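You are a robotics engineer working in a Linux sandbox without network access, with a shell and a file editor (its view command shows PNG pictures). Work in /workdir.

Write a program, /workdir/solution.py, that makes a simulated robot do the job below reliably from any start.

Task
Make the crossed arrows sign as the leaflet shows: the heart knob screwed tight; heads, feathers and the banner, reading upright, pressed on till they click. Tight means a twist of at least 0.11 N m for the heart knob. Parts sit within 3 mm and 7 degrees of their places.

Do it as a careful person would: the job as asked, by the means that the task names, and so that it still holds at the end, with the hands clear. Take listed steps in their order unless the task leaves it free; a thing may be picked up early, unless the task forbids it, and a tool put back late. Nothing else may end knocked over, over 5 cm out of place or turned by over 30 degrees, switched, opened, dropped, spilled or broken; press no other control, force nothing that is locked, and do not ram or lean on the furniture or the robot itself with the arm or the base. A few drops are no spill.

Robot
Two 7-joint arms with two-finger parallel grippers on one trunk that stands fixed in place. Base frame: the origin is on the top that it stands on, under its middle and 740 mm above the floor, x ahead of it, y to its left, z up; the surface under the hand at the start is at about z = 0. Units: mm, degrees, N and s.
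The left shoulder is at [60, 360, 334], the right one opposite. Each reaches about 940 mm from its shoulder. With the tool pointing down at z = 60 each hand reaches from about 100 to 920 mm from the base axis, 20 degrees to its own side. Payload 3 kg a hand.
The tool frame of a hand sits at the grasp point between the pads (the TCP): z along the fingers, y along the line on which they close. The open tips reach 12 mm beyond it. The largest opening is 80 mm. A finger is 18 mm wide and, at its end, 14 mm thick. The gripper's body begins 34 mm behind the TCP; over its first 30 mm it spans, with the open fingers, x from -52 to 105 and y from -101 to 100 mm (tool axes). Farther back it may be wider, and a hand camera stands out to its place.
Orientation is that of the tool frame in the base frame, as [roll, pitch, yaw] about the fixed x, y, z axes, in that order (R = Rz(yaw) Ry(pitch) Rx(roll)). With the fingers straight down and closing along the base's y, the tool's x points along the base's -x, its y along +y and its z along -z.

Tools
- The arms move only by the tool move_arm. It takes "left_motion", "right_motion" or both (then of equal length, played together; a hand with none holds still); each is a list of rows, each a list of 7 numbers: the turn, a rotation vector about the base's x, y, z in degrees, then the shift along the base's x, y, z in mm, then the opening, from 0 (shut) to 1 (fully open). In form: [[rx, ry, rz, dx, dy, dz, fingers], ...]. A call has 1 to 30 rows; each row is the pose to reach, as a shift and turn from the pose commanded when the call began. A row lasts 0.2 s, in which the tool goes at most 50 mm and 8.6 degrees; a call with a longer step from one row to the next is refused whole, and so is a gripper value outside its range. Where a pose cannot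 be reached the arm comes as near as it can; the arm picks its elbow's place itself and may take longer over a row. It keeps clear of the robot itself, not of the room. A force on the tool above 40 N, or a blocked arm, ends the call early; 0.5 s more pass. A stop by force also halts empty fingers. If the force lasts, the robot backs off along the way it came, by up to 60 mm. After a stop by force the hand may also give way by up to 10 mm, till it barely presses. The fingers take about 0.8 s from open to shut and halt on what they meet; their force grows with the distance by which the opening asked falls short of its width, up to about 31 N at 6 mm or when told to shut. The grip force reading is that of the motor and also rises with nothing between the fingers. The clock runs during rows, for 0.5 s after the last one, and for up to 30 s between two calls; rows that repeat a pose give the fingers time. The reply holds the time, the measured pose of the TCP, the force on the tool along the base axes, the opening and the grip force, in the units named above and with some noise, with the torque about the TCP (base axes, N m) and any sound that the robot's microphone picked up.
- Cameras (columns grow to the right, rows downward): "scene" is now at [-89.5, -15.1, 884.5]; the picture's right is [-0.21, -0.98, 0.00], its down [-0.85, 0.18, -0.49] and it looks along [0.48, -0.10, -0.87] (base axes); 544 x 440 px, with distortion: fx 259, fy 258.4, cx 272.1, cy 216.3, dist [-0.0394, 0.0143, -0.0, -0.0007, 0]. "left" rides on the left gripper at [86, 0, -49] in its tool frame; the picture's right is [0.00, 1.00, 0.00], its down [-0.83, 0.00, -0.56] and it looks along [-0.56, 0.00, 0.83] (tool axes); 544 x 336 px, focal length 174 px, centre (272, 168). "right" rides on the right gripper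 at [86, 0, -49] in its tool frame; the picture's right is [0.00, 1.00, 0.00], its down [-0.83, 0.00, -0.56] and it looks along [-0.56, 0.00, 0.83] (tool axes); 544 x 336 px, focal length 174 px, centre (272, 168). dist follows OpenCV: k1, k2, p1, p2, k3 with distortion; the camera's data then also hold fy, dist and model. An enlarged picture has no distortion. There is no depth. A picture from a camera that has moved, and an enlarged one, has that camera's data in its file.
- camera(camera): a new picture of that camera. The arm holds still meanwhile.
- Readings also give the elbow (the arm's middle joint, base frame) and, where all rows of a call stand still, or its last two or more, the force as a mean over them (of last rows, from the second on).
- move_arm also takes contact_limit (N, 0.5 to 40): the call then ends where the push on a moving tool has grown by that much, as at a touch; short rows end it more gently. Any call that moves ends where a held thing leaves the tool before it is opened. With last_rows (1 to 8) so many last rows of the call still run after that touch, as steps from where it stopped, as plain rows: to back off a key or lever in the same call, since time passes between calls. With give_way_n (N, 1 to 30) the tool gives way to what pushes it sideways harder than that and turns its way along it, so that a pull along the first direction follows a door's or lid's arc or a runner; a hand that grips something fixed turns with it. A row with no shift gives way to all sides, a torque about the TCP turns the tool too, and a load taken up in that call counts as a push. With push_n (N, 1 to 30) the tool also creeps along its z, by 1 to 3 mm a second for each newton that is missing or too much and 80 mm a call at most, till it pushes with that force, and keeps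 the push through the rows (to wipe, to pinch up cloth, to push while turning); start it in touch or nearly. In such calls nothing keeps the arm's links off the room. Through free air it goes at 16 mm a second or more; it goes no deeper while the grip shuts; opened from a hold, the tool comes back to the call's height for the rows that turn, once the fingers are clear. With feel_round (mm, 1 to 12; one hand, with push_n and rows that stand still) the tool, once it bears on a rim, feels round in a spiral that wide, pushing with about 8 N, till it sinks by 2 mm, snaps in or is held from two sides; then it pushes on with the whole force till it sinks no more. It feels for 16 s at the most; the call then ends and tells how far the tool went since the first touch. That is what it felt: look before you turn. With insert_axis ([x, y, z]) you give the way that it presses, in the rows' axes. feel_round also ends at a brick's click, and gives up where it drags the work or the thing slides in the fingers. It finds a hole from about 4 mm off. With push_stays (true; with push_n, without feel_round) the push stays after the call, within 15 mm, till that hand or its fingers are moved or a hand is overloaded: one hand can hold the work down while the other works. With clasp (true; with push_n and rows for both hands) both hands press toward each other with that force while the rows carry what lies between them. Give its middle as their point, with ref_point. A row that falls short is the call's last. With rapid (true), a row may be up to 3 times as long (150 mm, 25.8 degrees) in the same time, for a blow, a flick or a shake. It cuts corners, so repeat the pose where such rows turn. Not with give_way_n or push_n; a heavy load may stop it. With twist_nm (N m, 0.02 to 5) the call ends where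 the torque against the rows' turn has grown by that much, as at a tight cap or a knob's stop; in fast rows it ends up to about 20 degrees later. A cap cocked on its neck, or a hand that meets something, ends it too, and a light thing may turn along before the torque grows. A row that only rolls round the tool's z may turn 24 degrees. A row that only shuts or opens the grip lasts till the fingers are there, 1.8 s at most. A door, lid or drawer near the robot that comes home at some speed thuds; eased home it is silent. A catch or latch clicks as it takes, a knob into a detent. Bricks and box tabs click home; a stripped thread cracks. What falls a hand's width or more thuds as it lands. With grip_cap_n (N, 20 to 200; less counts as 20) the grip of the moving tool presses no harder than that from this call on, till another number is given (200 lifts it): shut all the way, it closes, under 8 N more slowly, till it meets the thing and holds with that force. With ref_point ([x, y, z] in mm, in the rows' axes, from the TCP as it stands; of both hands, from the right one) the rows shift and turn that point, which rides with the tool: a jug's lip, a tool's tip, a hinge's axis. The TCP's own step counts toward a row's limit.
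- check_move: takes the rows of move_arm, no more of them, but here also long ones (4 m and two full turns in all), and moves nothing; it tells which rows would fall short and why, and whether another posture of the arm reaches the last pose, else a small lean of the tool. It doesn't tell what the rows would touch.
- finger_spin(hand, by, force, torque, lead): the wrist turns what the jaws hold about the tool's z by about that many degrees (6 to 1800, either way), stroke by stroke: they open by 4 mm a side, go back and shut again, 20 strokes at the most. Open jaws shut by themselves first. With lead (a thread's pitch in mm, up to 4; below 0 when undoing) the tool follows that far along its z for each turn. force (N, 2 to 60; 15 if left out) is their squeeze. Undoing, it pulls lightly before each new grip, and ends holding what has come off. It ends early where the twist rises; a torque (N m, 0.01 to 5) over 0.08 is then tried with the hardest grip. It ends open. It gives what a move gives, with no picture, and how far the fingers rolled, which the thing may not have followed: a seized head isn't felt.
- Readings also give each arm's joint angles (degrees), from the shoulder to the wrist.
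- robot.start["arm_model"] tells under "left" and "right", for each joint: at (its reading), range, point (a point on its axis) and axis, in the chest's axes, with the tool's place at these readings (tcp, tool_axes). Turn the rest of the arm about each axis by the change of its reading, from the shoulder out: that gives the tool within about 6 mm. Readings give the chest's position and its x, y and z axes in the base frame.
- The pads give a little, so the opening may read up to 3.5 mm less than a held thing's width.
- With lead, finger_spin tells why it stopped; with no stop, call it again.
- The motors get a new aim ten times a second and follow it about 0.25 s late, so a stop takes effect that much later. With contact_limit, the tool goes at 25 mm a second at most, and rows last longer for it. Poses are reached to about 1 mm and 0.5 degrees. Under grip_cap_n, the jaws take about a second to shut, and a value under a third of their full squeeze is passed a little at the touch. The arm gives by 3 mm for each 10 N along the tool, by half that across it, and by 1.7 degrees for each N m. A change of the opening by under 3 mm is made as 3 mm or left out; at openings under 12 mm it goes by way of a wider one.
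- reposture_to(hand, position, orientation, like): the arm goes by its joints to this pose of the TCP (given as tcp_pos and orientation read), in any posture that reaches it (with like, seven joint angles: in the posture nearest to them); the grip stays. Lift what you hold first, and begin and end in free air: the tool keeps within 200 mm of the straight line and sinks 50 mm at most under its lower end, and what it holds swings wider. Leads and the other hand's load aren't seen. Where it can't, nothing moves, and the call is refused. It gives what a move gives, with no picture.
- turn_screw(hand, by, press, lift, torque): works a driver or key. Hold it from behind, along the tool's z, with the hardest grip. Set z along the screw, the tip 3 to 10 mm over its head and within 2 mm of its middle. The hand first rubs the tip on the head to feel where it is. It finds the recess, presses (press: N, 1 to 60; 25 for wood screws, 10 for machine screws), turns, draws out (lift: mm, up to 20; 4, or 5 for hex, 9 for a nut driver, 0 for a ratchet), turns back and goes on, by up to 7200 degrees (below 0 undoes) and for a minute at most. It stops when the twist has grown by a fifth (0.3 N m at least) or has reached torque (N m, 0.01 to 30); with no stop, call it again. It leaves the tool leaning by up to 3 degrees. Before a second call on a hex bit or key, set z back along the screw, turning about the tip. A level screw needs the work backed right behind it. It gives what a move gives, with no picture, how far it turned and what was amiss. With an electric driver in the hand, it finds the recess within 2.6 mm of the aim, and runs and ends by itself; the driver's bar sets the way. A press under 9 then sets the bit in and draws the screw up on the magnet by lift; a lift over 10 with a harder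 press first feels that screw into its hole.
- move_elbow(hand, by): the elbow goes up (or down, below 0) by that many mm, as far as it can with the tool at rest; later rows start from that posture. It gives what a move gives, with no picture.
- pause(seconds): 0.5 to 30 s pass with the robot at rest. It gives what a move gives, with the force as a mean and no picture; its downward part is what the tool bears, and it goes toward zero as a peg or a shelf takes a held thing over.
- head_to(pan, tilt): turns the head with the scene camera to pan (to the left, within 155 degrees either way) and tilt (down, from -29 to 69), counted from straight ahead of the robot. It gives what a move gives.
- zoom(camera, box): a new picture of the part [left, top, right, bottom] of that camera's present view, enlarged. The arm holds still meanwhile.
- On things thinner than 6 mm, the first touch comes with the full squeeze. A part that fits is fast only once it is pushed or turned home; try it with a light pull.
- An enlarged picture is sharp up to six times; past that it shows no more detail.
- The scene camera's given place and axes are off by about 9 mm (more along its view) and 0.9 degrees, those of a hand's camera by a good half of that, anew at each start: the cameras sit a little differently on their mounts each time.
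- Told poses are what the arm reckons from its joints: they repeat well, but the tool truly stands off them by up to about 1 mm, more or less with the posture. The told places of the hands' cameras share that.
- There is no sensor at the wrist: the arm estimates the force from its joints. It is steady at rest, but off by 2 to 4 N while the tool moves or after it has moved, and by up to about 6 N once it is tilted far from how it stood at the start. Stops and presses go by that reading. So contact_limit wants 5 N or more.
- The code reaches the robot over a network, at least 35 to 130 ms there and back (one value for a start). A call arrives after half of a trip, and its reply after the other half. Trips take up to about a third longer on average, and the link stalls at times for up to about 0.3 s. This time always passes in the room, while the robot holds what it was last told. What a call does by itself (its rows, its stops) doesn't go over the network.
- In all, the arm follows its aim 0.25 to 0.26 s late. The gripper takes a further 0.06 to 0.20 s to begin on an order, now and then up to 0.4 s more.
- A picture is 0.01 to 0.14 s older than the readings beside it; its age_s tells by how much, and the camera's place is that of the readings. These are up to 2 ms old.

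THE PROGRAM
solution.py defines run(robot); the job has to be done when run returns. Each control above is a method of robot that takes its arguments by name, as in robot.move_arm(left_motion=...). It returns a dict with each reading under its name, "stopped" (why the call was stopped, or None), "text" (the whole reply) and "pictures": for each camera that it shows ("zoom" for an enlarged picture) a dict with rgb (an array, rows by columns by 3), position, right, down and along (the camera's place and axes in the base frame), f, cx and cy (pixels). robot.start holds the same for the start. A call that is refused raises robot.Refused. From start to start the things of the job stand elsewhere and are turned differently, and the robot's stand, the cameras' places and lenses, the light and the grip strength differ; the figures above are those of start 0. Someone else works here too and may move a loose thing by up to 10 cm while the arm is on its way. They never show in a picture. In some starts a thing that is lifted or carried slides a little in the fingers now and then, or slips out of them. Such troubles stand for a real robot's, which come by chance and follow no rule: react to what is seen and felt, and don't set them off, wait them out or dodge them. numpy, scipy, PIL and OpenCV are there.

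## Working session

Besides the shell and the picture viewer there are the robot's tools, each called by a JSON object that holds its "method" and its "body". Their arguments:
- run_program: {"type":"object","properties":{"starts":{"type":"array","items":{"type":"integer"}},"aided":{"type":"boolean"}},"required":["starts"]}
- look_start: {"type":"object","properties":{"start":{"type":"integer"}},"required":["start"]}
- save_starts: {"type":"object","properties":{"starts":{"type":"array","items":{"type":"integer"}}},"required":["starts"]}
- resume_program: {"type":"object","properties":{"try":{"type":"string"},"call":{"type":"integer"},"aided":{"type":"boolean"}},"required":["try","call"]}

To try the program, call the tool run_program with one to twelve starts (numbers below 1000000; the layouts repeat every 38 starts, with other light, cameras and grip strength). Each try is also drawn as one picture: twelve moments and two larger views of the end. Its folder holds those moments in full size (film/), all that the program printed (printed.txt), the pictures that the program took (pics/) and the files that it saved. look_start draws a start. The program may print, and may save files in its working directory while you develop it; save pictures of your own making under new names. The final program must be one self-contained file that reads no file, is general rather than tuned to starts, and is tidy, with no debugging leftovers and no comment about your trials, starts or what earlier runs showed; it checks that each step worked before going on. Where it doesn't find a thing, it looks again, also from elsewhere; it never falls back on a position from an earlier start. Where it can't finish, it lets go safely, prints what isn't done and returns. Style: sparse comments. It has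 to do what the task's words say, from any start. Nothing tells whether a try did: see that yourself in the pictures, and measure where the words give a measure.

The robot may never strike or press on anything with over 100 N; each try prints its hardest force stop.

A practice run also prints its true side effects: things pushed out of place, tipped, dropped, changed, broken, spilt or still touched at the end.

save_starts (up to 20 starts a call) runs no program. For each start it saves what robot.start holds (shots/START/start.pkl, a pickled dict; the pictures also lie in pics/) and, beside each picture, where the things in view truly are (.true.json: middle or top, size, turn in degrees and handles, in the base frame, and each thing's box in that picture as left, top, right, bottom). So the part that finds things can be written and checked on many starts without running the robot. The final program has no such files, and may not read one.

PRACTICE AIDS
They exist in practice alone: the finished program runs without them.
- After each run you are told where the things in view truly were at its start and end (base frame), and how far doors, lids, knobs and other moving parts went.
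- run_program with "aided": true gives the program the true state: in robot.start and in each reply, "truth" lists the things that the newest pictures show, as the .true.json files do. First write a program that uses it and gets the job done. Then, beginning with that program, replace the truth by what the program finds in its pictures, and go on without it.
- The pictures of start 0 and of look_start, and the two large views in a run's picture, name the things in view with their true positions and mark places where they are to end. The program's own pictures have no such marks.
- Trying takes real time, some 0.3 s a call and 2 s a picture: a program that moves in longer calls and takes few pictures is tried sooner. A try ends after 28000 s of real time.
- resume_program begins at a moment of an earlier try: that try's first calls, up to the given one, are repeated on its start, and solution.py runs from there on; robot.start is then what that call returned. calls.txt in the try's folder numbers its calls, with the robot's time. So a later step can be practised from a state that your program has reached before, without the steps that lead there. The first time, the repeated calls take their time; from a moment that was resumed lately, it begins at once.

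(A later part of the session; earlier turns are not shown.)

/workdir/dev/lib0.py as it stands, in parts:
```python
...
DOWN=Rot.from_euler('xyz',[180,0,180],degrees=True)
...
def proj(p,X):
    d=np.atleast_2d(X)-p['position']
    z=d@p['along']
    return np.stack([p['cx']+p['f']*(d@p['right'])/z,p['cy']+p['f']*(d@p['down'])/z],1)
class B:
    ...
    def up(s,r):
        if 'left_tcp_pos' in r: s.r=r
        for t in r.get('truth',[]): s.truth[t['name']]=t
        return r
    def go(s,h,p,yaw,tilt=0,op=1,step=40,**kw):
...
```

View /workdir/dev/v.png

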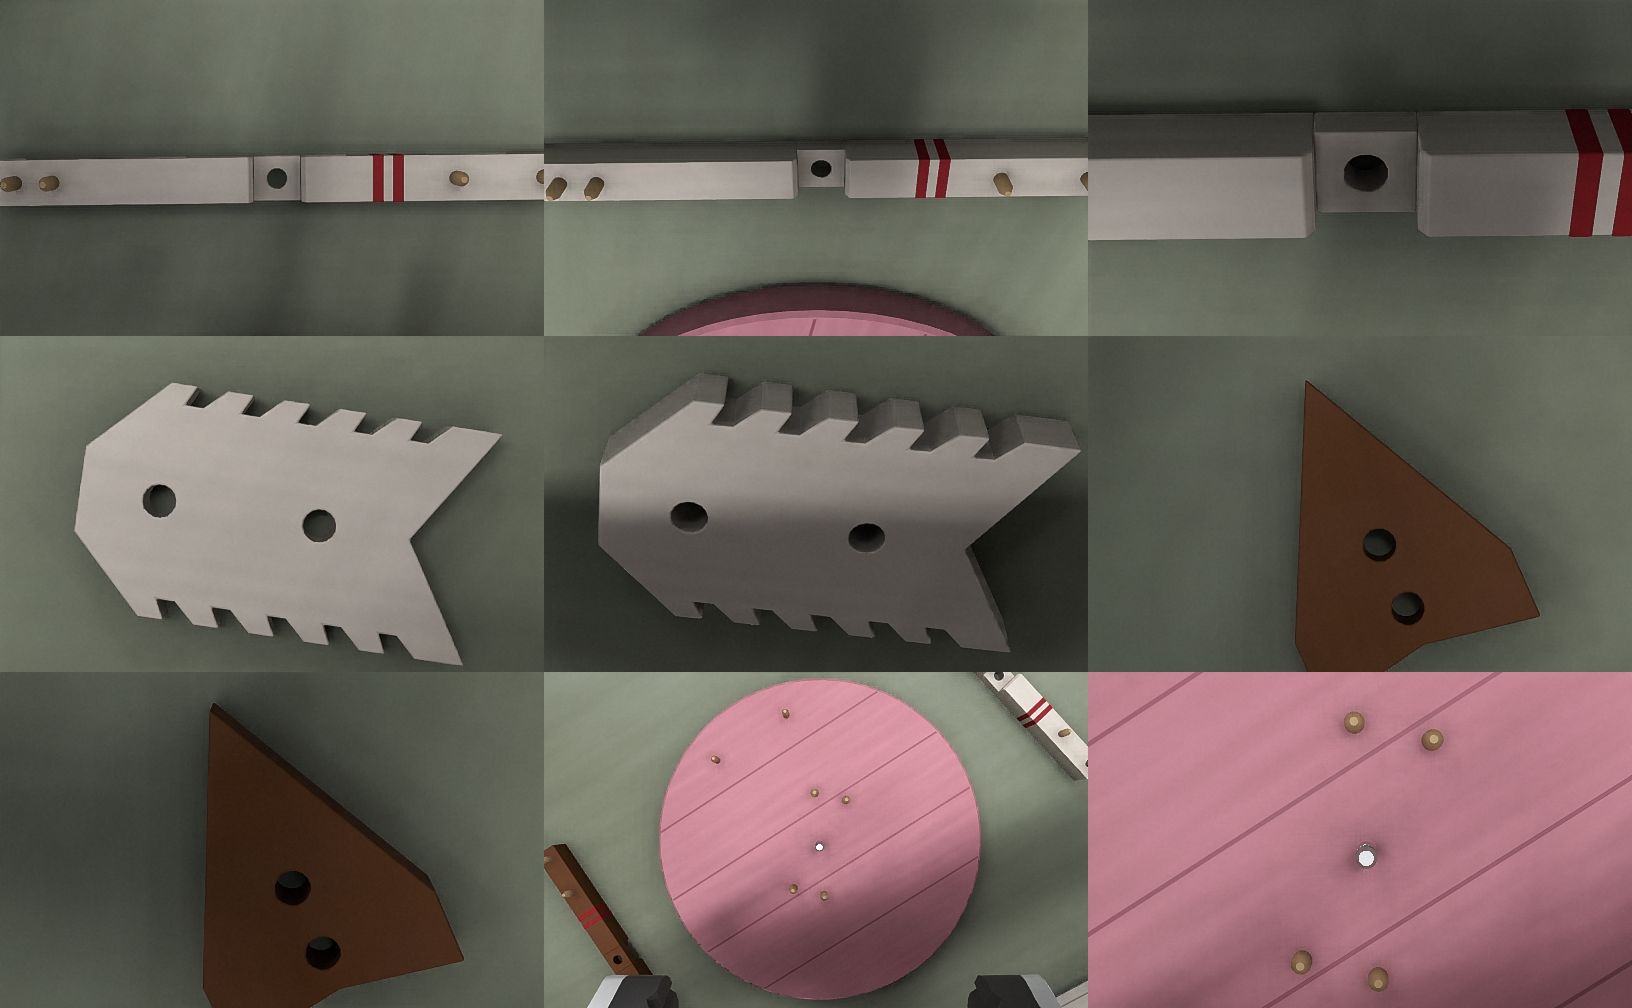

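View /workdir/dev/v2.png

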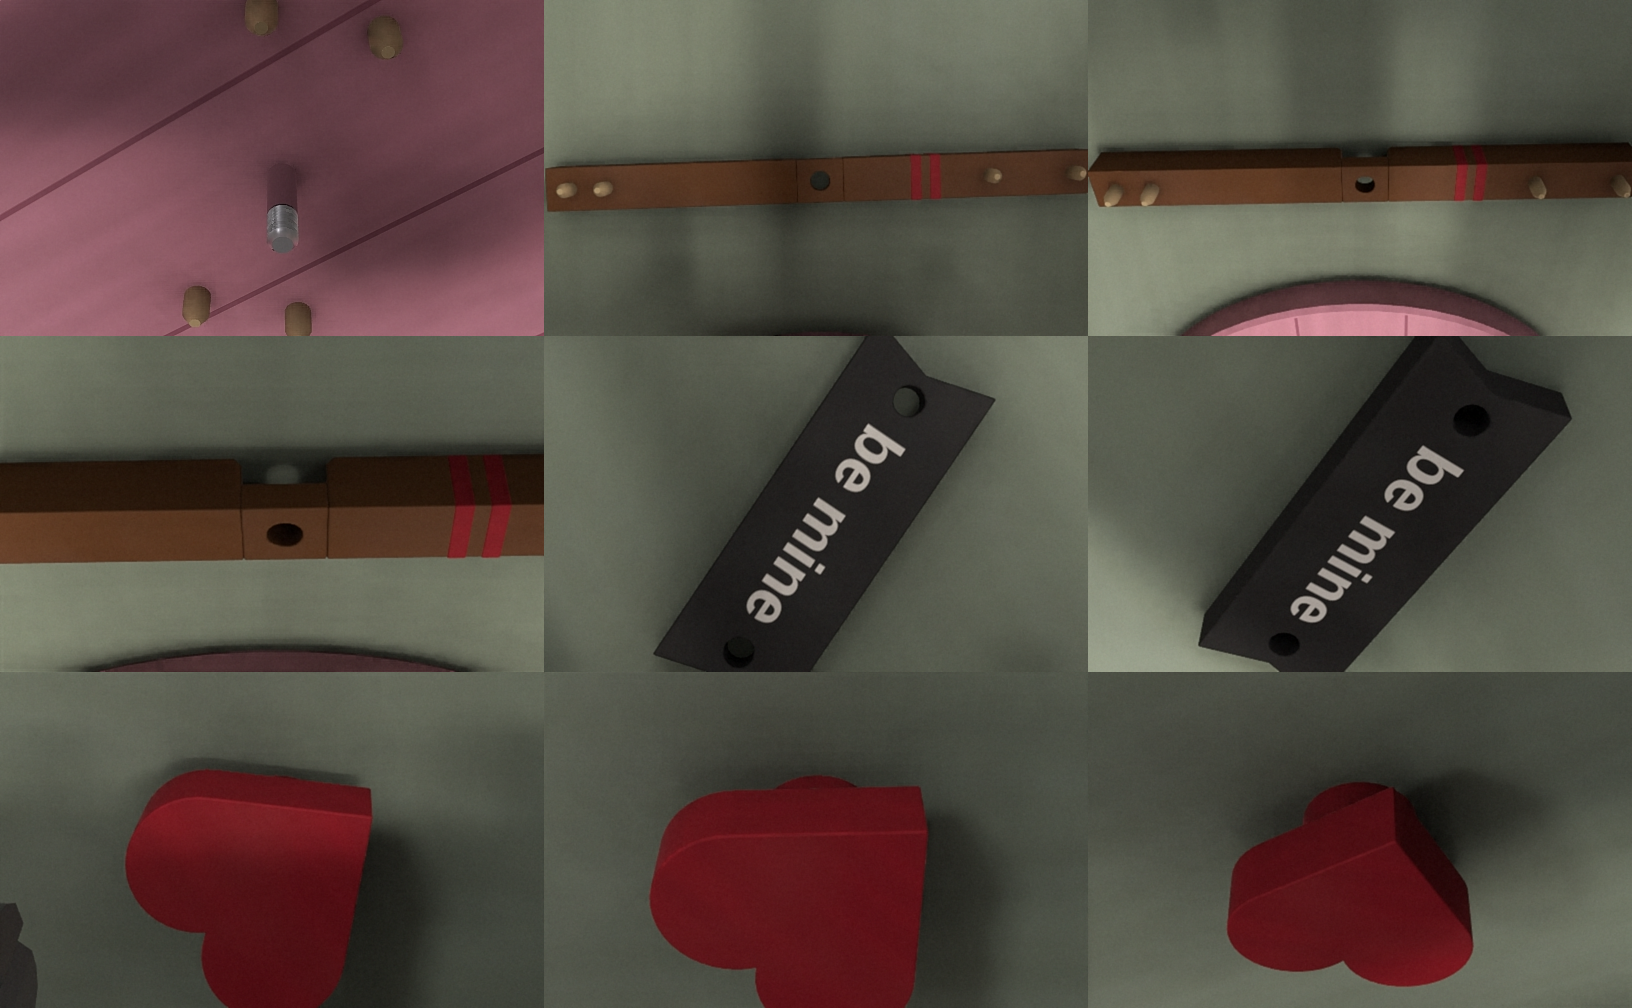

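View /workdir/runs/005_start0/film.png

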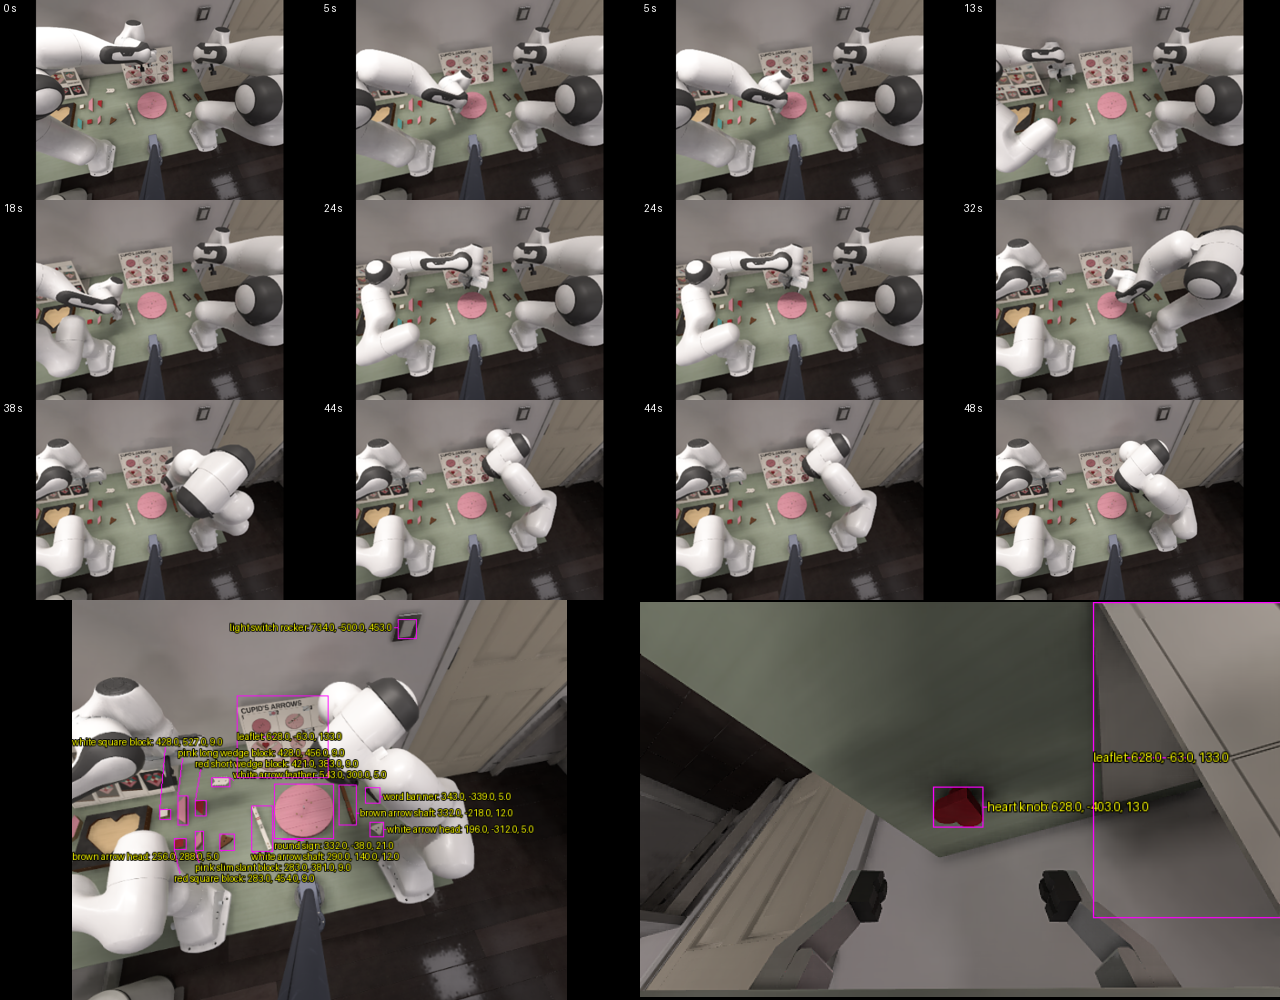

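```bash
cd /workdir; cat > dev/geo.py <<'E'
import numpy as np, cv2, pickle, sys
sys.path.insert(0,'/workdir/dev')
from lib0 import *
def ortho(p,c,yaw,z,w,h,s):
    a=np.radians(yaw); ex=np.array([np.cos(a),np.sin(a),0]); ey=np.array([-np.sin(a),np.cos(a),0])
    u,v=np.meshgrid((np.arange(int(w*s))+.5)/s-w/2, h/2-(np.arange(int(h*s))+.5)/s)
    X=np.array([c[0],c[1],z])+u[...,None]*ex+v[...,None]*ey
    q=proj(p,X.reshape(-1,3)).reshape(*u.shape,2).astype(np.float32)
    return cv2.remap(p['rgb'],q[...,0],q[...,1],cv2.INTER_CUBIC)
def grid(im,w,h,s,step=5):
    im=im.copy(); o=im.copy()
    for x in np.arange(-200,201,step):
        X=int((x+w/2)*s); cv2.line(o,(X,0),(X,im.shape[0]),(0,255,255) if x%(2*step)==0 else (0,120,255),1)
        Y=int((h/2-x)*s); cv2.line(o,(0,Y),(im.shape[1],Y),(0,255,255) if x%(2*step)==0 else (0,120,255),1)
    im=cv2.addWeighted(im,.75,o,.25,0)
    for x in np.arange(-200,201,2*step):
        cv2.putText(im,str(x),(int((x+w/2)*s)+1,10),0,.35,(255,255,0),1); cv2.putText(im,str(x),(0,int((h/2-x)*s)-1),0,.35,(255,255,0),1)
    return im
if __name__=='__main__':
    L=pickle.load(open('runs/005_start0/log.pkl','rb'))
    for i,l in enumerate(L): print(i,l['tag'],l['box'],l['zoom']['f'],l['zoom']['cx'],l['zoom']['cy'],l['zoom']['position'],l['full']['position'])
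    g=lambda im:(255*(im/255.)**.6).astype(np.uint8)
    A=[grid(g(ortho(L[i]['zoom'],c,y,z,100,60,8)),100,60,8) for i,c,y,z in [(3,(543,300),-99,10),(5,(256,288),144,10),(13,(343,-339),26,10),(16,(628,-403),-134,26)]]
    cv2.imwrite('dev/v.png',np.vstack([np.hstack(A[:2]),np.hstack(A[2:])])[:,:,::-1])
    A=[grid(g(ortho(L[i]['zoom'],c,y,z,220,30,7)),220,30,7) for i,c,y,z in [(0,(290,140),-166,14),(1,(290,140),-166,14),(10,(332,-218),2,14),(11,(332,-218),2,14)]]
    cv2.imwrite('dev/v2.png',np.vstack(A)[:,:,::-1])
E
python3 dev/geo.py
```

```text
0 white arrow shaft [195, 119, 349, 214] 614.5 272.0 173.3 [285.7 154.  231.1] [285.6 154.  231.1]
1 white arrow shaft [187, 114, 357, 219] 556.7 272.0 172.8 [262.3 247.5 177.6] [262.2 247.5 177.6]
2 white arrow shaft [226, 138, 318, 195] 1025.4 272.0 176.8 [266.8 232.4 153.1] [266.9 232.1 153.2]
3 white arrow feather [226, 140, 318, 197] 1025.4 272.0 165.1 [528.1 300.  204.5] [528.2 300.  204.5]
4 white arrow feather [223, 137, 322, 198] 955.9 269.3 170.7 [447.2 299.2 145.5] [447.1 299.2 145.4]
5 brown arrow head [226, 139, 318, 195] 1028.6 272.0 173.9 [248.7 299.1 204.5] [248.7 299.1 204.5]
6 brown arrow head [226, 137, 318, 193] 1028.6 272.0 185.7 [230.9 329.9 182.2] [230.8 329.9 182.2]
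7 round sign [136, 84, 407, 251] 349.2 273.0 169.0 [315.5 -27.9 280.3] [315.5 -27.9 280.3]
8 round sign [218, 134, 326, 201] 872.4 272.0 170.5 [315.4 -27.9 280.4] [315.4 -27.9 280.4]
9 round sign [223, 136, 322, 197] 955.9 269.3 176.2 [234.5  17.7 186.3] [234.3  17.6 186.2]
10 brown arrow shaft [195, 120, 348, 214] 618.5 273.8 171.6 [ 331.  -233.3  232.5] [ 331.  -233.2  232.5]
11 brown arrow shaft [187, 114, 356, 218] 560.0 273.6 174.4 [ 332.8 -330.1  178.2] [ 332.8 -330.1  178.2]
12 brown arrow shaft [225, 139, 317, 195] 1028.6 277.9 173.9 [ 333.1 -368.8  143.2] [ 333.1 -368.9  143.2]
13 word banner [226, 138, 318, 195] 1025.4 272.0 176.8 [ 335.6 -350.7  205.2] [ 335.6 -350.7  205.3]
14 word banner [221, 137, 321, 198] 946.3 277.4 170.7 [ 295.7 -421.7  146.4] [ 295.7 -421.8  146.5]
15 heart knob [204, 190, 296, 246] 1028.6 402.1 -127.7 [ 536.7 -402.7  200.8] [ 536.7 -402.8  200.8]
16 heart knob [225, 139, 317, 195] 1028.6 277.9 173.9 [ 532.8 -403.2  154.5] [ 532.8 -403.2  154.5]
17 heart knob [226, 138, 318, 195] 1025.4 272.0 176.8 [ 496.9 -328.4  144.7] [ 496.9 -328.4  144.7]
```

View /workdir/dev/v.png

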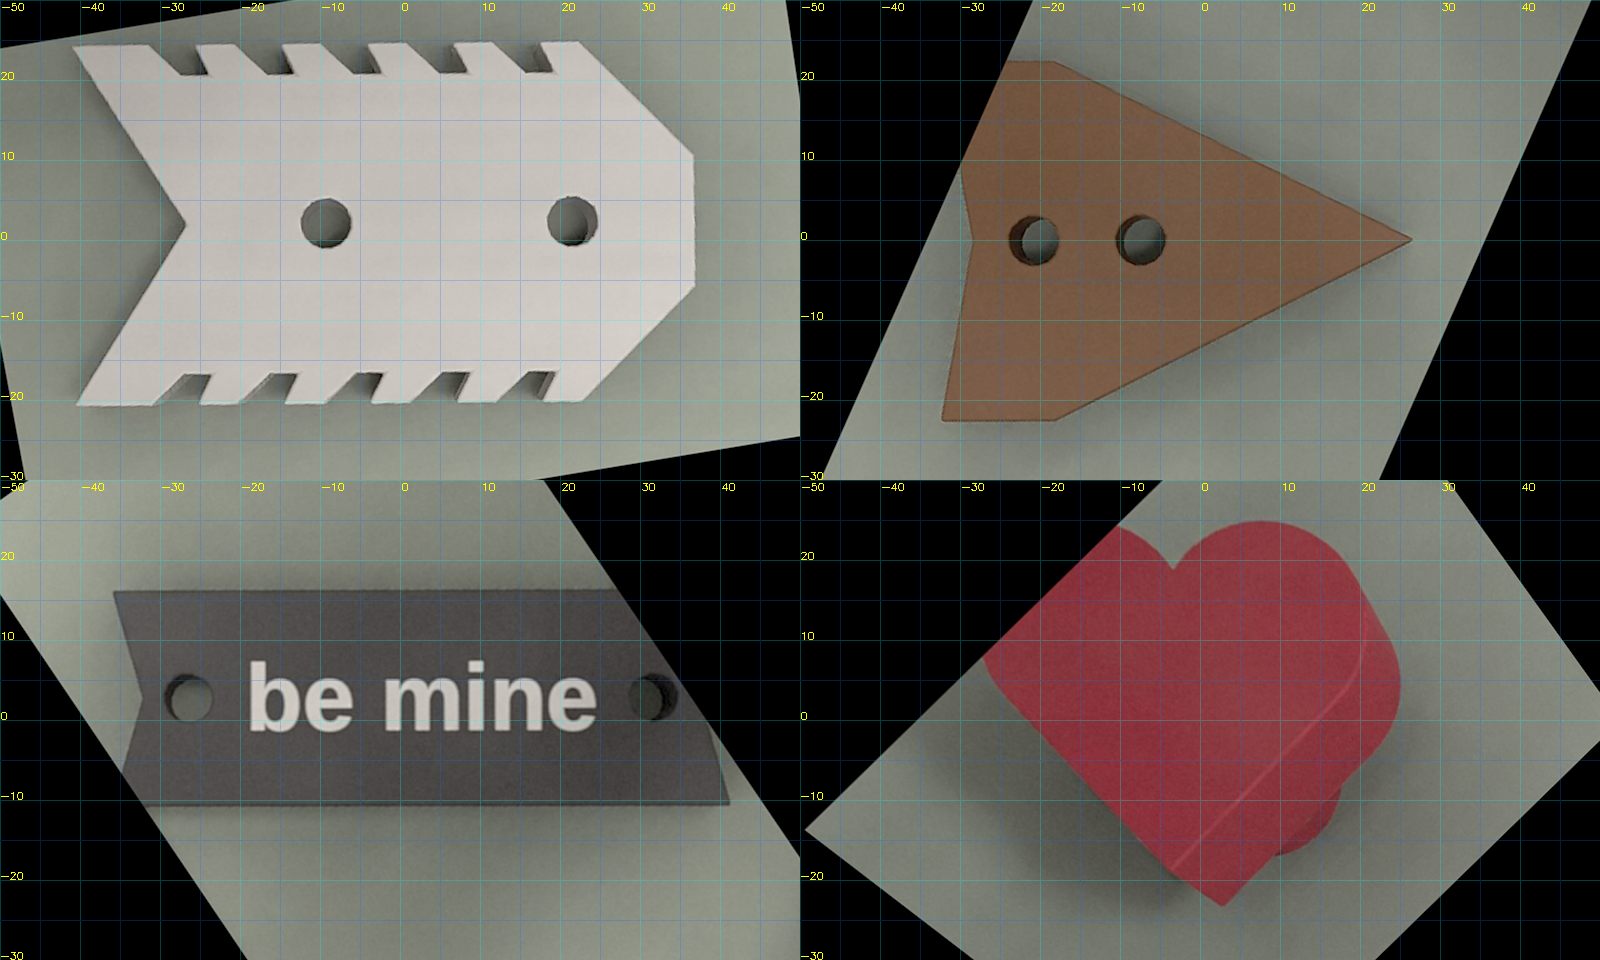

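View /workdir/dev/v2.png

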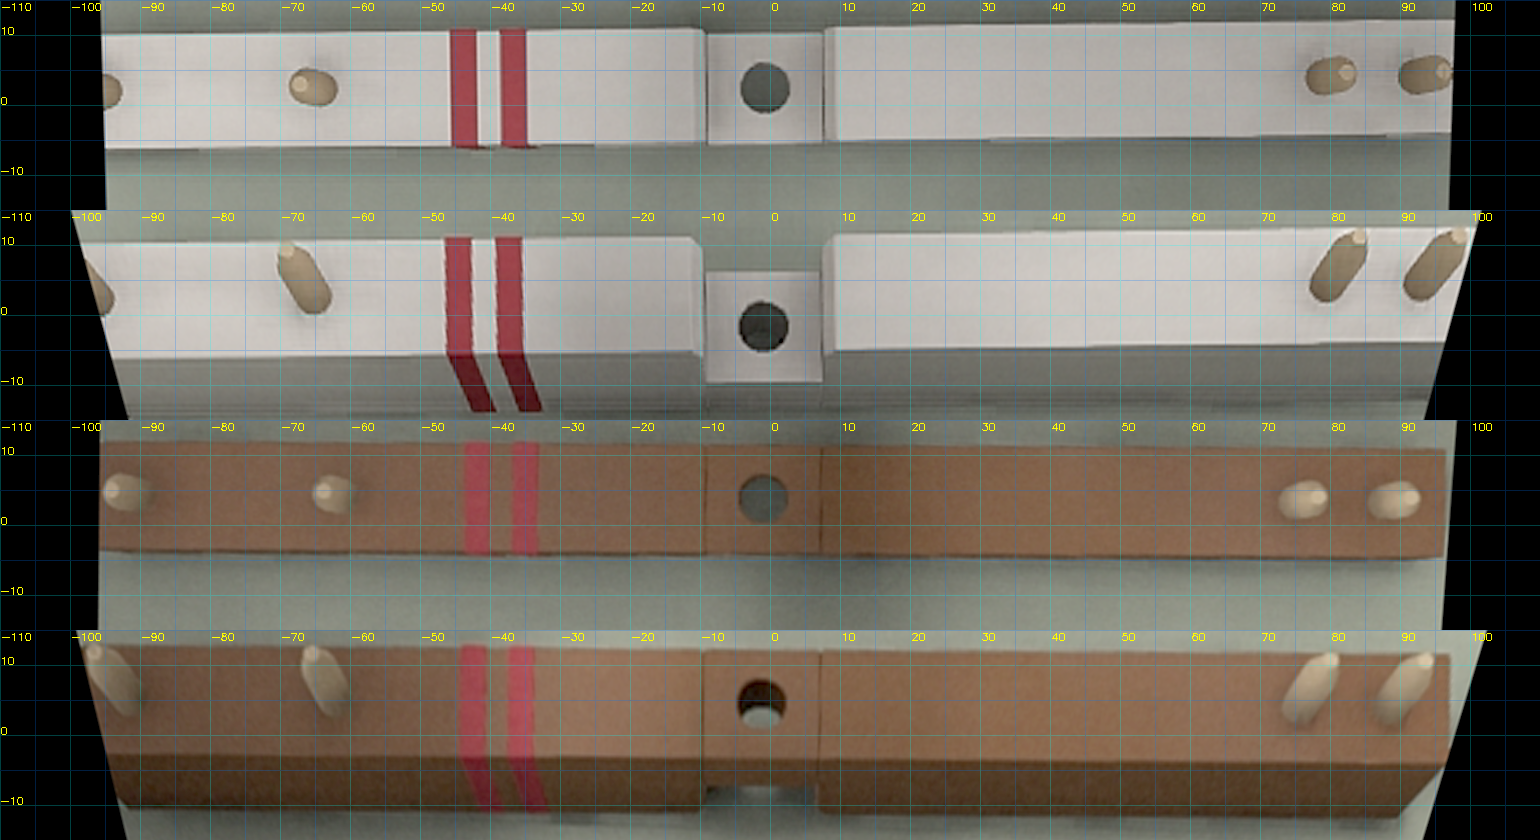

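```bash
cd /workdir; cat > dev/kin0.py <<'E'
import numpy as np
DH=[(0,333,0),(0,0,-90),(0,316,90),(82.5,0,90),(-82.5,384,-90),(0,0,90),(88,0,90)]
SIGN={'right':np.array([1,1,1,-1,1,-1,1.]),'left':np.array([-1,1,-1,-1,-1,-1,-1.])}
ZERO={'right':np.array([0,0,0,0,0,180,45.]),'left':np.array([0,0,0,0,0,180,-45.])}
def unit(v): return v/np.linalg.norm(v,axis=-1,keepdims=True)
class Kin:
    def __init__(s,hand,start):
        m=start['arm_model'][hand]; s.hand=hand
        chest=np.array(start['chest position'],float)
        s.shoulder=np.array(m['point'][0])+chest
        s.lo,s.hi=np.array(m['range']).T
        s.tool=np.eye(4)
        T=np.eye(4); T[:3,:3]=np.array(m['tool_axes']).T; T[:3,3]=np.array(m['tcp'])+chest
        s.tool=np.linalg.inv(s.frames(np.array(m['at']))[0,6])@T
    def frames(s,q):
        q=np.radians(np.atleast_2d(q)*SIGN[s.hand]+ZERO[s.hand]); n=len(q)
        T=np.tile(np.eye(4),(n,1,1)); T[:,:3,3]=s.shoulder-[0,0,333]
        out=[]
        for i,(a,d,al) in enumerate(DH):
            c,sn=np.cos(q[:,i]),np.sin(q[:,i]); ca,sa=np.cos(np.radians(al)),np.sin(np.radians(al))
            A=np.zeros((n,4,4)); A[:,3,3]=1
            A[:,0,0],A[:,0,1],A[:,0,3]=c,-sn,a
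            A[:,1,0],A[:,1,1],A[:,1,2],A[:,1,3]=sn*ca,c*ca,-sa,-sa*d
            A[:,2,0],A[:,2,1],A[:,2,2],A[:,2,3]=sn*sa,c*sa,ca,ca*d
            T=T@A; out.append(T)
        out.append(T@s.tool)
        return np.stack(out,1)
    def solve(s,T,step=6):
        T7=T@np.linalg.inv(s.tool); x7,y7,z7,p7=T7[:3].T
        q7=np.radians(np.arange(-162,163,step))
        x6=np.outer(np.cos(q7),x7)-np.outer(np.sin(q7),y7); z6=np.outer(np.sin(q7),x7)+np.outer(np.cos(q7),y7)
        W=p7-88*x6; v=W-s.shoulder; L=np.linalg.norm(v,axis=1); v=v/L[:,None]
        a,b=np.hypot(316,82.5),np.hypot(384,82.5); da,db=np.arctan2(82.5,316),np.arctan2(82.5,384)
        with np.errstate(invalid='ignore',divide='ignore'):
            q4=np.arccos((a*a+b*b-L*L)/(2*a*b))-np.pi-da-db
            g=np.arccos((b*b+L*L-a*a)/(2*b*L))+db
            vx,vz=(v*x6).sum(1),v@z7
            sols=[]
            for br in (1,-1):
                t=np.arctan2(vx,vz)+br*np.arccos(np.cos(g)/np.hypot(vx,vz))
                z5=np.cos(t)[:,None]*z7+np.sin(t)[:,None]*x6
                q6=np.pi-t
                x4=unit(z5*np.cos(g)[:,None]-v)
                z4=np.cross(x4,z5)
                q5=np.arctan2((z6*x4).sum(1),(z6*z4).sum(1))
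                x3=x4*np.cos(q4)[:,None]-z5*np.sin(q4)[:,None]; z3=x4*np.sin(q4)[:,None]+z5*np.cos(q4)[:,None]
                for sh in (1,-1):
                    q2=sh*np.arccos(np.clip(z3[:,2],-1,1)); q1=np.arctan2(sh*z3[:,1],sh*z3[:,0])
                    z2=np.stack([-np.sin(q1),np.cos(q1),0*q1],1); x2=np.cross(z2,z3)
                    q3=np.arctan2((x3*z2).sum(1),(x3*x2).sum(1))
                    sols.append(np.stack([q1,q2,q3,q4,q5,np.mod(q6+.5,2*np.pi)-.5,q7],1))
        q=(np.degrees(np.concatenate(sols))-ZERO[s.hand])*SIGN[s.hand]
        return q[((q>=s.lo)&(q<=s.hi)).all(1)]
if __name__=='__main__':
    import pickle
    from scipy.spatial.transform import Rotation as Rot
    np.set_printoptions(precision=2,suppress=True,linewidth=150)
    st=pickle.load(open('shots/0/start.pkl','rb'))
    K={h:Kin(h,st) for h in ('left','right')}
    for h in K: print(K[h].tool,K[h].shoulder); print(K[h].frames(np.array(st['arm_model'][h]['at']))[0,:7,:3,3]-st['chest position'])
    for l in pickle.load(open('runs/005_start0/log.pkl','rb')):
        h=l['h']; r=l['r']; T=K[h].frames(np.array(r[h+'_joint angles']))[0,7]
        Q=K[h].solve(T)
        print(h,T[:3,3]-r[h+'_tcp_pos'],(Rot.from_matrix(T[:3,:3])*Rot.from_euler('xyz',r[h+'_orientation'],degrees=True).inv()).as_rotvec(degrees=True),len(Q),np.abs(K[h].frames(Q)[:,7]-T).max() if len(Q) else None, np.abs(Q-r[h+'_joint angles']).max(1).min()if len(Q) else None)
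E
python3 dev/kin0.py
```

```text
[[ -0.71   0.71   0.     0.04]
 [ -0.71  -0.71  -0.     0.02]
 [ -0.    -0.     1.   207.01]
 [  0.     0.     0.     1.  ]] [ 60.1 360.  333.9]
[[ 60.   360.     0.  ]
 [ 60.   360.     0.  ]
 [ 81.67 343.72 314.84]
 [143.41 289.46 307.78]
 [419.13  46.16 169.78]
 [419.13  46.16 169.78]
 [485.01 -12.19 169.81]]
[[ -0.71  -0.71  -0.    -0.05]
 [  0.71  -0.71   0.     0.05]
 [ -0.    -0.     1.   207.02]
 [  0.     0.     0.     1.  ]] [  60.1 -360.   333.9]
[[  60.   -360.      0.  ]
 [  60.   -360.      0.  ]
 [ -98.92 -316.26  269.61]
 [ -29.68 -329.3   312.53]
 [ 313.48 -408.45  138.64]
 [ 313.48 -408.45  138.64]
 [ 399.   -429.19  138.62]]
left [ 0.58 -0.16  0.25] [-0.03 -0.05  0.05] 38 3.126388037344441e-12 36.582391137326795
left [ 0.09  0.3  -0.34] [ 0.07  0.   -0.01] 31 3.694822225952521e-13 0.6147821651078758
left [0.3  0.2  0.02] [0.05 0.01 0.09] 44 5.115907697472721e-13 0.2987247105443416
left [0.33 0.69 0.14] [-0.01 -0.03  0.09] 30 3.694822225952521e-13 4.505360067079025
left [ 0.58  0.04 -0.18] [-0.06  0.01  0.11] 33 4.547473508864641e-13 2.356052985786498
left [-0.09 -0.39 -0.09] [ 0.03 -0.01 -0.05] 35 5.115907697472721e-13 0.6127305217535053
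left [ 0.59 -0.39 -0.08] [-0.03 -0.02 -0.13] 12 1.7053025658242404e-13 3.5388934391213382
left [ 0.19  0.07 -0.04] [-0.01  0.05  0.03] 26 5.258016244624741e-13 2.011703123481823
left [-0.46 -0.47  0.31] [-0.11 -0.02 -0.01] 26 2.8421709430404007e-13 2.23953897967516
left [ 0.12 -0.09 -0.07] [-0.03  0.01  0.09] 31 8.526512829121202e-13 9.480854501250022
right [-0.22 -0.12 -0.3 ] [-0.06  0.06  0.02] 34 1.1652900866465643e-12 18.52204903521173
right [ 0.94 -0.34  0.33] [-0.01 -0.06 -0.03] 32 3.410605131648481e-13 2.309988065044024
right [ 0.21 -0.2  -0.19] [-0.02  0.03 -0.02] 33 3.410605131648481e-13 5.8619088906193895
right [ 0.3  -0.29  0.  ] [-0.04 -0.02 -0.08] 35 3.410605131648481e-13 3.300268888129784
right [ 0.26 -0.35 -0.08] [-0.05 -0.06  0.02] 38 3.410605131648481e-13 2.0361093767187413
right [0.15 0.04 0.13] [0.05 0.   0.04] 28 5.684341886080801e-13 2.527758141591555
right [0.17 0.5  0.06] [ 0.   -0.08 -0.02] 27 2.8421709430404007e-13 0.3783504990753954
right [-0.3  -0.36 -0.49] [0.   0.08 0.02] 39 4.831690603168681e-13 0.404624474261297
```

```bash
cd /workdir; (cat dev/lib0.py; sed '/^if __name__/,$d' dev/kin0.py) > dev/pre0.py; cat dev/pre0.py > solution.py; cat >> solution.py <<'E'
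def TT(p,yaw):
    T=np.eye(4); T[:3,:3]=(Rot.from_euler('z',yaw,degrees=True)*DOWN).as_matrix(); T[:3,3]=p; return T
def run(robot):
    np.set_printoptions(precision=1,suppress=True,linewidth=150)
    b=B(robot); K={h:Kin(h,robot.start) for h in ('left','right')}
    def rep(h,p,yaw,like):
        T=TT(p,yaw); Q=K[h].solve(T,1)
        if not len(Q): print('no ik',p,yaw); return
        q=Q[np.argmin(((Q-like)**2).sum(1))]
        t0=b.r['time_s']
        try:
            r=b.up(robot.reposture_to(hand=h,position=[float(x) for x in p],orientation=[float(x) for x in Rot.from_matrix(T[:3,:3]).as_euler('xyz',degrees=True)],like=[float(x) for x in q]))
            print('REP',p,yaw,q,'->',r[h+'_joint angles'],r[h+'_tcp_pos'],r[h+'_orientation'],'dt',round(r['time_s']-t0,1),r['stopped'], [l for l in r['text'].split('\n') if ':' not in l])
            return r
        except robot.Refused as e: print('REFUSED',p,yaw,q,e)
    r=rep('right',[400,-400,250],0,[0,-30,0,150,0,50,0]); print(r['text'])
    r=rep('right',[410,-400,250],0,[0,-30,0,150,0,50,0])
    r=rep('right',[450,-400,120],0,[0,-30,0,150,0,50,0])
    b.go('right',[450,-400,60],0); b.go('right',[450,-400,120],0)
    r=rep('right',[450,-400,120],0,[-40,20,40,150,-40,50,0])
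    b.go('right',[450,-400,60],0); b.go('right',[450,-400,120],0)
    r=rep('right',[330,-420,120],0,[0,10,0,160,0,30,0])
    b.go('right',[330,-420,60],0); b.go('right',[330,-420,120],0)
    print(robot.check_move(right_motion=[[0,0,0,-50,0,0,1],[0,0,0,-100,0,0,1],[0,0,0,-150,0,0,1],[0,0,0,-150,0,-100,1]]))
    print(robot.check_move(right_motion=[[0,0,0,0,0,-200,1]]))
    for yaw in (180,135,90):
        Q=K['right'].solve(TT([230,-420,80],yaw)); print(yaw,Q)
    r=rep('right',[300,-420,120],180,[0,10,0,160,150,-10,0])
    r=rep('right',[230,-420,80],180,[0,10,0,160,150,-10,0])
    b.go('right',[230,-420,50],180); b.go('right',[230,-420,80],180)
    print(robot.check_move(right_motion=[[0,0,0,-10*i,0,0,1] for i in range(1,10)])['text'])
    for x in (210,190,170,150):
        r=rep('right',[x,-420,70],180,b.r['right_joint angles'])
    r=rep('right',[400,-400,250],0,[0,-30,0,150,0,50,0])
E
```

```text
(no output)
```

{"method": "run_program", "body": {"starts": [8], "aided": true}}

```text
start 8: the program ran to its end; ended at 29 s after 22 calls; force stops 0; side effects: none; picture: runs/006_start8/film.png
truly, at the start (base frame, mm): round sign middle [366.0, -307.0, 21.0], turned -170.0 degrees; white arrow shaft middle [342.0, -116.0, 12.0], turned 7.0 degrees; brown arrow shaft middle [414.0, -511.0, 12.0], turned -15.0 degrees; white arrow head middle [271.0, -692.0, 5.0], turned 179.0 degrees; white arrow feather middle [456.0, -30.0, 5.0], turned -35.0 degrees; brown arrow head middle [168.0, -57.0, 5.0], turned 145.0 degrees; brown arrow feather middle [481.0, -624.0, 5.0], turned 103.0 degrees; heart knob middle [367.0, -692.0, 13.0], turned -146.0 degrees; word banner middle [179.0, -593.0, 5.0], turned 137.0 degrees; leaflet middle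 [632.0, -312.0, 133.0], turned -90.0 degrees; red short wedge block middle [421.0, 133.0, 9.0], turned -3.0 degrees
truly, at the end (base frame, mm): round sign middle [397.0, -262.0, 21.0], turned -170.0 degrees; white arrow shaft middle [342.0, -116.0, 12.0], turned 7.0 degrees; brown arrow shaft middle [414.0, -511.0, 12.0], turned -15.0 degrees; white arrow head middle [271.0, -692.0, 5.0], turned 179.0 degrees; white arrow feather middle [456.0, -30.0, 5.0], turned -35.0 degrees; brown arrow head middle [168.0, -57.0, 5.0], turned 145.0 degrees; brown arrow feather middle [481.0, -624.0, 5.0], turned 103.0 degrees; heart knob middle [367.0, -692.0, 13.0], turned -146.0 degrees; leaflet middle [632.0, -312.0, 133.0], turned -90.0 degrees; red short wedge block middle [421.0, 133.0, 9.0], turned -3.0 degrees
  45.8  164.2  163.8  -12.8   93. ]
 [ -65.8    5.5   54.9  164.7  159.5  -12.9   99. ]
 [ -72.     6.1   62.8  165.3  155.1  -13.1  105. ]
 [ -77.1    6.9   69.6  166.   150.7  -13.2  111. ]
 [ -81.4    7.7   75.5  166.8  146.2  -13.5  117. ]
 [  84.4  -16.3  -83.4  173.4  117.1  -18.2 -207. ]
 [-123.8  -15.1   84.2  172.8 -119.7  -17.4   -9. ]
 [-125.3  -13.1   86.4  171.5 -124.9  -16.1   -3. ]
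 [-127.1  -11.6   89.3  170.3 -129.9  -15.2    3. ]
 [-129.4  -10.3   92.8  169.2 -134.7  -14.5    9. ]
 [-132.2   -9.1   97.   168.2 -139.3  -14.    15. ]
 [-135.6   -8.2  101.8  167.2 -143.9  -13.6   21. ]
 [-139.5   -7.3  107.3  166.4 -148.4  -13.4   27. ]
 [-144.2   -6.5  113.6  165.6 -152.9  -13.1   33. ]
 [-149.8   -5.8  120.9  165.  -157.3  -13.    39. ]
 [-156.5   -5.2  129.4  164.5 -161.6  -12.8   45. ]
 [ 121.5   -4.9 -134.2  164.2  163.8  -12.8   93. ]
 [ 114.2   -5.5 -125.1  164.7  159.5  -12.9   99. ]
 [ 108.    -6.1 -117.2  165.3  155.1  -13.1  105. ]
 [ 102.9   -6.9 -110.4  166.   150.7  -13.2  111. ]
 [  98.6   -7.7 -104.5  166.8  146.2  -13.5  117. ]]
REP [300, -420, 120] 180 [-72.9   7.6  64.2 152.8 163.6 -24.8   6. ] -> [-71.0, 7.2, 62.0, 152.7, 164.5, -24.9, 5.0] [299.8, -419.4, 120.2] [180.0, 0.2, 0.0] dt 3.2 None []
REP [230, -420, 80] 180 [-58.5   4.9  45.9 164.3 163.8 -12.8   3. ] -> [-67.3, 5.6, 57.1, 164.9, 158.4, -12.9, 10.7] [229.7, -419.4, 79.7] [180.0, 0.0, 0.1] dt 1.3 None []
right -> [ 230 -420   50] 180 0 | [230.5, -420.6, 50.1] [180.0, 0.0, 0.1] [-25.1, 9.0, 24.5, 168.2, 134.1, -5.2, 44.8] None [-0.8, 2.8, 0.5] 79.9
right -> [ 230 -420   80] 180 0 | [229.7, -420.3, 79.6] [180.0, 0.0, 0.1] [-77.1, 6.9, 69.6, 166.1, 150.4, -13.2, 21.3] None [0.0, 1.9, -2.3] 79.9
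right hand would fall short: row 1, 2, 3, 4, 5, 6, 7, 8, 9 (row 1: the arm would meet the robot's body; short by 6.0 mm and 0.0 degrees; no clear posture reaches the last pose from here)
REP [210, -420, 70] 180 [-71.6   5.7  65.7 170.  145.6  -9.3  28. ] -> [-71.2, 5.8, 65.1, 169.8, 146.0, -9.3, 27.3] [210.1, -420.2, 70.0] [180.0, 0.0, 0.1] dt 1.0 None []
REFUSED [190, -420, 70] 180 [-80.6   3.7  70.3 171.8 153.4  -7.7  16. ] it found no way there; nothing moved
REFUSED [170, -420, 70] 180 [-100.7    1.9   82.5  173.5  163.7   -6.5   -2. ] it found no way there; nothing moved
no ik [150, -420, 70] 180
REP [400, -400, 250] 0 [ -3.6 -30.4  -3.4 161.7  -2.3  48.8  -5. ] -> [-3.7, -30.4, -3.1, 161.7, -2.4, 48.9, -5.0] [399.5, -399.8, 249.8] [-179.8, -0.1, -179.8] dt 4.4 None []
```

```bash
cd /workdir; D=$(ls -d runs/* | tail -1); grep -v '^ *\[' $D/printed.txt | cut -c1-900
```

```text
REP [400, -400, 250] 0 [ -3.6 -30.4  -3.4 161.7  -2.3  48.8  -5. ] -> [-3.7, -30.5, -3.2, 161.7, -2.2, 48.6, -5.0] [400.0, -399.8, 249.6] [-180.0, 0.1, 179.9] dt 2.6 None []
time_s: 2.6
left_tcp_pos: [602.1, -69.2, 328.0]
left_orientation: [-180.0, 0.0, -179.9]
left_wrist_force: [0.0, 0.1, 0.0]
left_moment: [-0.03, -0.08, -0.03]
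left_width: 79.9
left_finger_force: 0.1
left_joint angles: [34.6, 26.3, 4.8, 82.7, -2.3, 71.1, 39.7]
left_elbow: [231.9, 232.9, 581.1]
right_tcp_pos: [400.0, -399.8, 249.6]
right_orientation: [-180.0, 0.1, 179.9]
right_wrist_force: [1.1, -0.5, 0.5]
right_moment: [0.13, 0.15, 0.14]
right_width: 79.9
right_finger_force: 0.0
right_joint angles: [-3.7, -30.5, -3.2, 161.7, -2.2, 48.6, -5.0]
right_elbow: [-29.1, -359.0, 648.0]
chest position: [0.0, 0.1, 334.0]
chest axes: [[1.0, 0.0, 0.0], [0.0, 1.0, 0.0], [0.0, 0.0, 1.0]]
head pan, tilt: [-34.2, 62.1]
REP [410, -400, 250] 0 [ -3.6 -28.3  -3.2 160.1  -2.   48.2  -5. ] -> [-3.6, -28.3, -3.2, 160.1, -1.9, 48.1, -5.1] [409.9, -400.2, 249.8] [179.9, 0.1, 180.0] dt 1.0 None []
REP [450, -400, 120] 0 [-22.2  -0.3  16.3 157.8   0.2  22.5  -6. ] -> [-17.8, -0.3, 11.9, 157.8, 0.2, 22.5, -6.1] [450.0, -400.6, 120.2] [-180.0, 0.0, 180.0] dt 1.5 None []
right -> [ 450 -400   60] 0 0 | [450.0, -399.7, 60.0] [-180.0, 0.0, 179.9] [-19.4, 12.2, 10.9, 156.3, -11.4, 11.9, 2.5] None [0.0, 3.0, 1.3] 79.9
right -> [ 450 -400  120] 0 0 | [449.6, -398.8, 119.9] [-180.0, 0.1, 180.0] [-22.3, -0.3, 16.6, 157.9, 0.3, 22.3, -5.9] None [1.1, 0.2, -2.1] 79.9
REP [450, -400, 120] 0 [-22.2  -0.3  16.3 157.8   0.2  22.5  -6. ] -> [-22.4, -0.2, 16.5, 157.8, 0.2, 22.3, -6.0] [450.1, -400.5, 119.8] [-180.0, 0.1, 180.0] dt 0.8 None []
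right -> [ 450 -400   60] 0 0 | [449.3, -399.1, 60.1] [-180.0, 0.0, 180.0] [-20.1, 12.1, 11.6, 156.4, -12.0, 11.9, 3.0] None [-0.2, 1.1, 1.3] 79.9
right -> [ 450 -400  120] 0 0 | [449.9, -400.0, 120.1] [-180.0, 0.1, 180.0] [-23.3, -0.3, 17.5, 157.8, 0.3, 22.4, -6.0] None [0.0, 2.8, -0.7] 79.9
REFUSED [330, -420, 120] 0 [ 34.1 -29.7 -65.1 174.  -56.5  32.7  24. ] it found no way there; nothing moved
right -> [ 330 -420   60] 0 0 | [330.3, -420.7, 60.4] [-179.9, 0.0, 179.9] [-103.7, -14.6, 111.3, 169.6, 69.9, 14.4, -61.0] None [2.5, 2.8, 0.2] 79.9
right -> [ 330 -420  120] 0 0 | [330.2, -419.6, 119.5] [-179.9, -0.1, 180.0] [-63.6, -34.4, 71.3, 173.1, 62.4, 37.1, -52.7] None [1.7, 2.7, -1.4] 79.9
{'stopped': None, 'text': 'right hand would fall short: row 1, 2, 3, 4 (row 1: joint 4 at its end (1 is at the shoulder); short by 33.0 mm and 0.0 degrees; no clear posture reaches the last pose from here)', 'right hand would fall short': 'row 1, 2, 3, 4 (row 1: joint 4 at its end (1 is at the shoulder); short by 33.0 mm and 0.0 degrees; no clear posture reaches the last pose from here)', 'truth': [{'name': 'round sign', 'centre': [397.0, -262.0, 21.0], 'size': [240.0, 240.0, 41.0], 'yaw': -170.0, 'tilt': 0, 'foot_top_z': [0.0, 41.0]}, {'name': 'white arrow shaft', 'centre': [342.0, -116.0, 12.0], 'size': [200.0, 16.0, 23.0], 'yaw': 7.0, 'tilt': 0, 'foot_top_z': [0.0, 23.0]}, {'name': 'brown arrow shaft', 'centre': [414.0, -511.0, 12.0], 'size': [200.0, 16.0, 23.0], 'yaw': -15.0, 'tilt': 0, 'foot_top_z': [0.0, 23.0]}, {'name': 'white arrow head', 'centre': [271.0, -692.0, 5.0], 'size': [
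{'stopped': None, 'text': 'every row is in reach', 'every row is in reach': '', 'truth': [{'name': 'round sign', 'centre': [397.0, -262.0, 21.0], 'size': [240.0, 240.0, 41.0], 'yaw': -170.0, 'tilt': 0, 'foot_top_z': [0.0, 41.0]}, {'name': 'white arrow shaft', 'centre': [342.0, -116.0, 12.0], 'size': [200.0, 16.0, 23.0], 'yaw': 7.0, 'tilt': 0, 'foot_top_z': [0.0, 23.0]}, {'name': 'brown arrow shaft', 'centre': [414.0, -511.0, 12.0], 'size': [200.0, 16.0, 23.0], 'yaw': -15.0, 'tilt': 0, 'foot_top_z': [0.0, 23.0]}, {'name': 'white arrow head', 'centre': [271.0, -692.0, 5.0], 'size': [58.0, 44.0, 10.0], 'yaw': 179.0, 'tilt': 0, 'foot_top_z': [0.0, 10.0]}, {'name': 'white arrow feather', 'centre': [456.0, -30.0, 5.0], 'size': [76.0, 44.0, 10.0], 'yaw': -35.0, 'tilt': 0, 'foot_top_z': [0.0, 10.0]}, {'name': 'brown arrow head', 'centre': [168.0, -57.0, 5.0], 'size': [58.0, 44.0, 10.0], 'yaw': 1
180 [[  56.2   15.1  -95.8  172.8 -119.7  -17.4  -99. ]
135 [[  56.7   16.3  -96.6  173.4 -117.   -18.2  -57. ]
90 [[ -95.6   16.3   96.6  173.4  117.1  -18.2 -207. ]
REP [300, -420, 120] 180 [-72.9   7.6  64.2 152.8 163.6 -24.8   6. ] -> [-71.0, 7.2, 62.0, 152.7, 164.5, -24.9, 5.0] [299.8, -419.4, 120.2] [180.0, 0.2, 0.0] dt 3.2 None []
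REP [230, -420, 80] 180 [-58.5   4.9  45.9 164.3 163.8 -12.8   3. ] -> [-67.3, 5.6, 57.1, 164.9, 158.4, -12.9, 10.7] [229.7, -419.4, 79.7] [180.0, 0.0, 0.1] dt 1.3 None []
right -> [ 230 -420   50] 180 0 | [230.5, -420.6, 50.1] [180.0, 0.0, 0.1] [-25.1, 9.0, 24.5, 168.2, 134.1, -5.2, 44.8] None [-0.8, 2.8, 0.5] 79.9
right -> [ 230 -420   80] 180 0 | [229.7, -420.3, 79.6] [180.0, 0.0, 0.1] [-77.1, 6.9, 69.6, 166.1, 150.4, -13.2, 21.3] None [0.0, 1.9, -2.3] 79.9
right hand would fall short: row 1, 2, 3, 4, 5, 6, 7, 8, 9 (row 1: the arm would meet the robot's body; short by 6.0 mm and 0.0 degrees; no clear posture reaches the last pose from here)
REP [210, -420, 70] 180 [-71.6   5.7  65.7 170.  145.6  -9.3  28. ] -> [-71.2, 5.8, 65.1, 169.8, 146.0, -9.3, 27.3] [210.1, -420.2, 70.0] [180.0, 0.0, 0.1] dt 1.0 None []
REFUSED [190, -420, 70] 180 [-80.6   3.7  70.3 171.8 153.4  -7.7  16. ] it found no way there; nothing moved
REFUSED [170, -420, 70] 180 [-100.7    1.9   82.5  173.5  163.7   -6.5   -2. ] it found no way there; nothing moved
no ik [150, -420, 70] 180
REP [400, -400, 250] 0 [ -3.6 -30.4  -3.4 161.7  -2.3  48.8  -5. ] -> [-3.7, -30.4, -3.1, 161.7, -2.4, 48.9, -5.0] [399.5, -399.8, 249.8] [-179.8, -0.1, -179.8] dt 4.4 None []
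```

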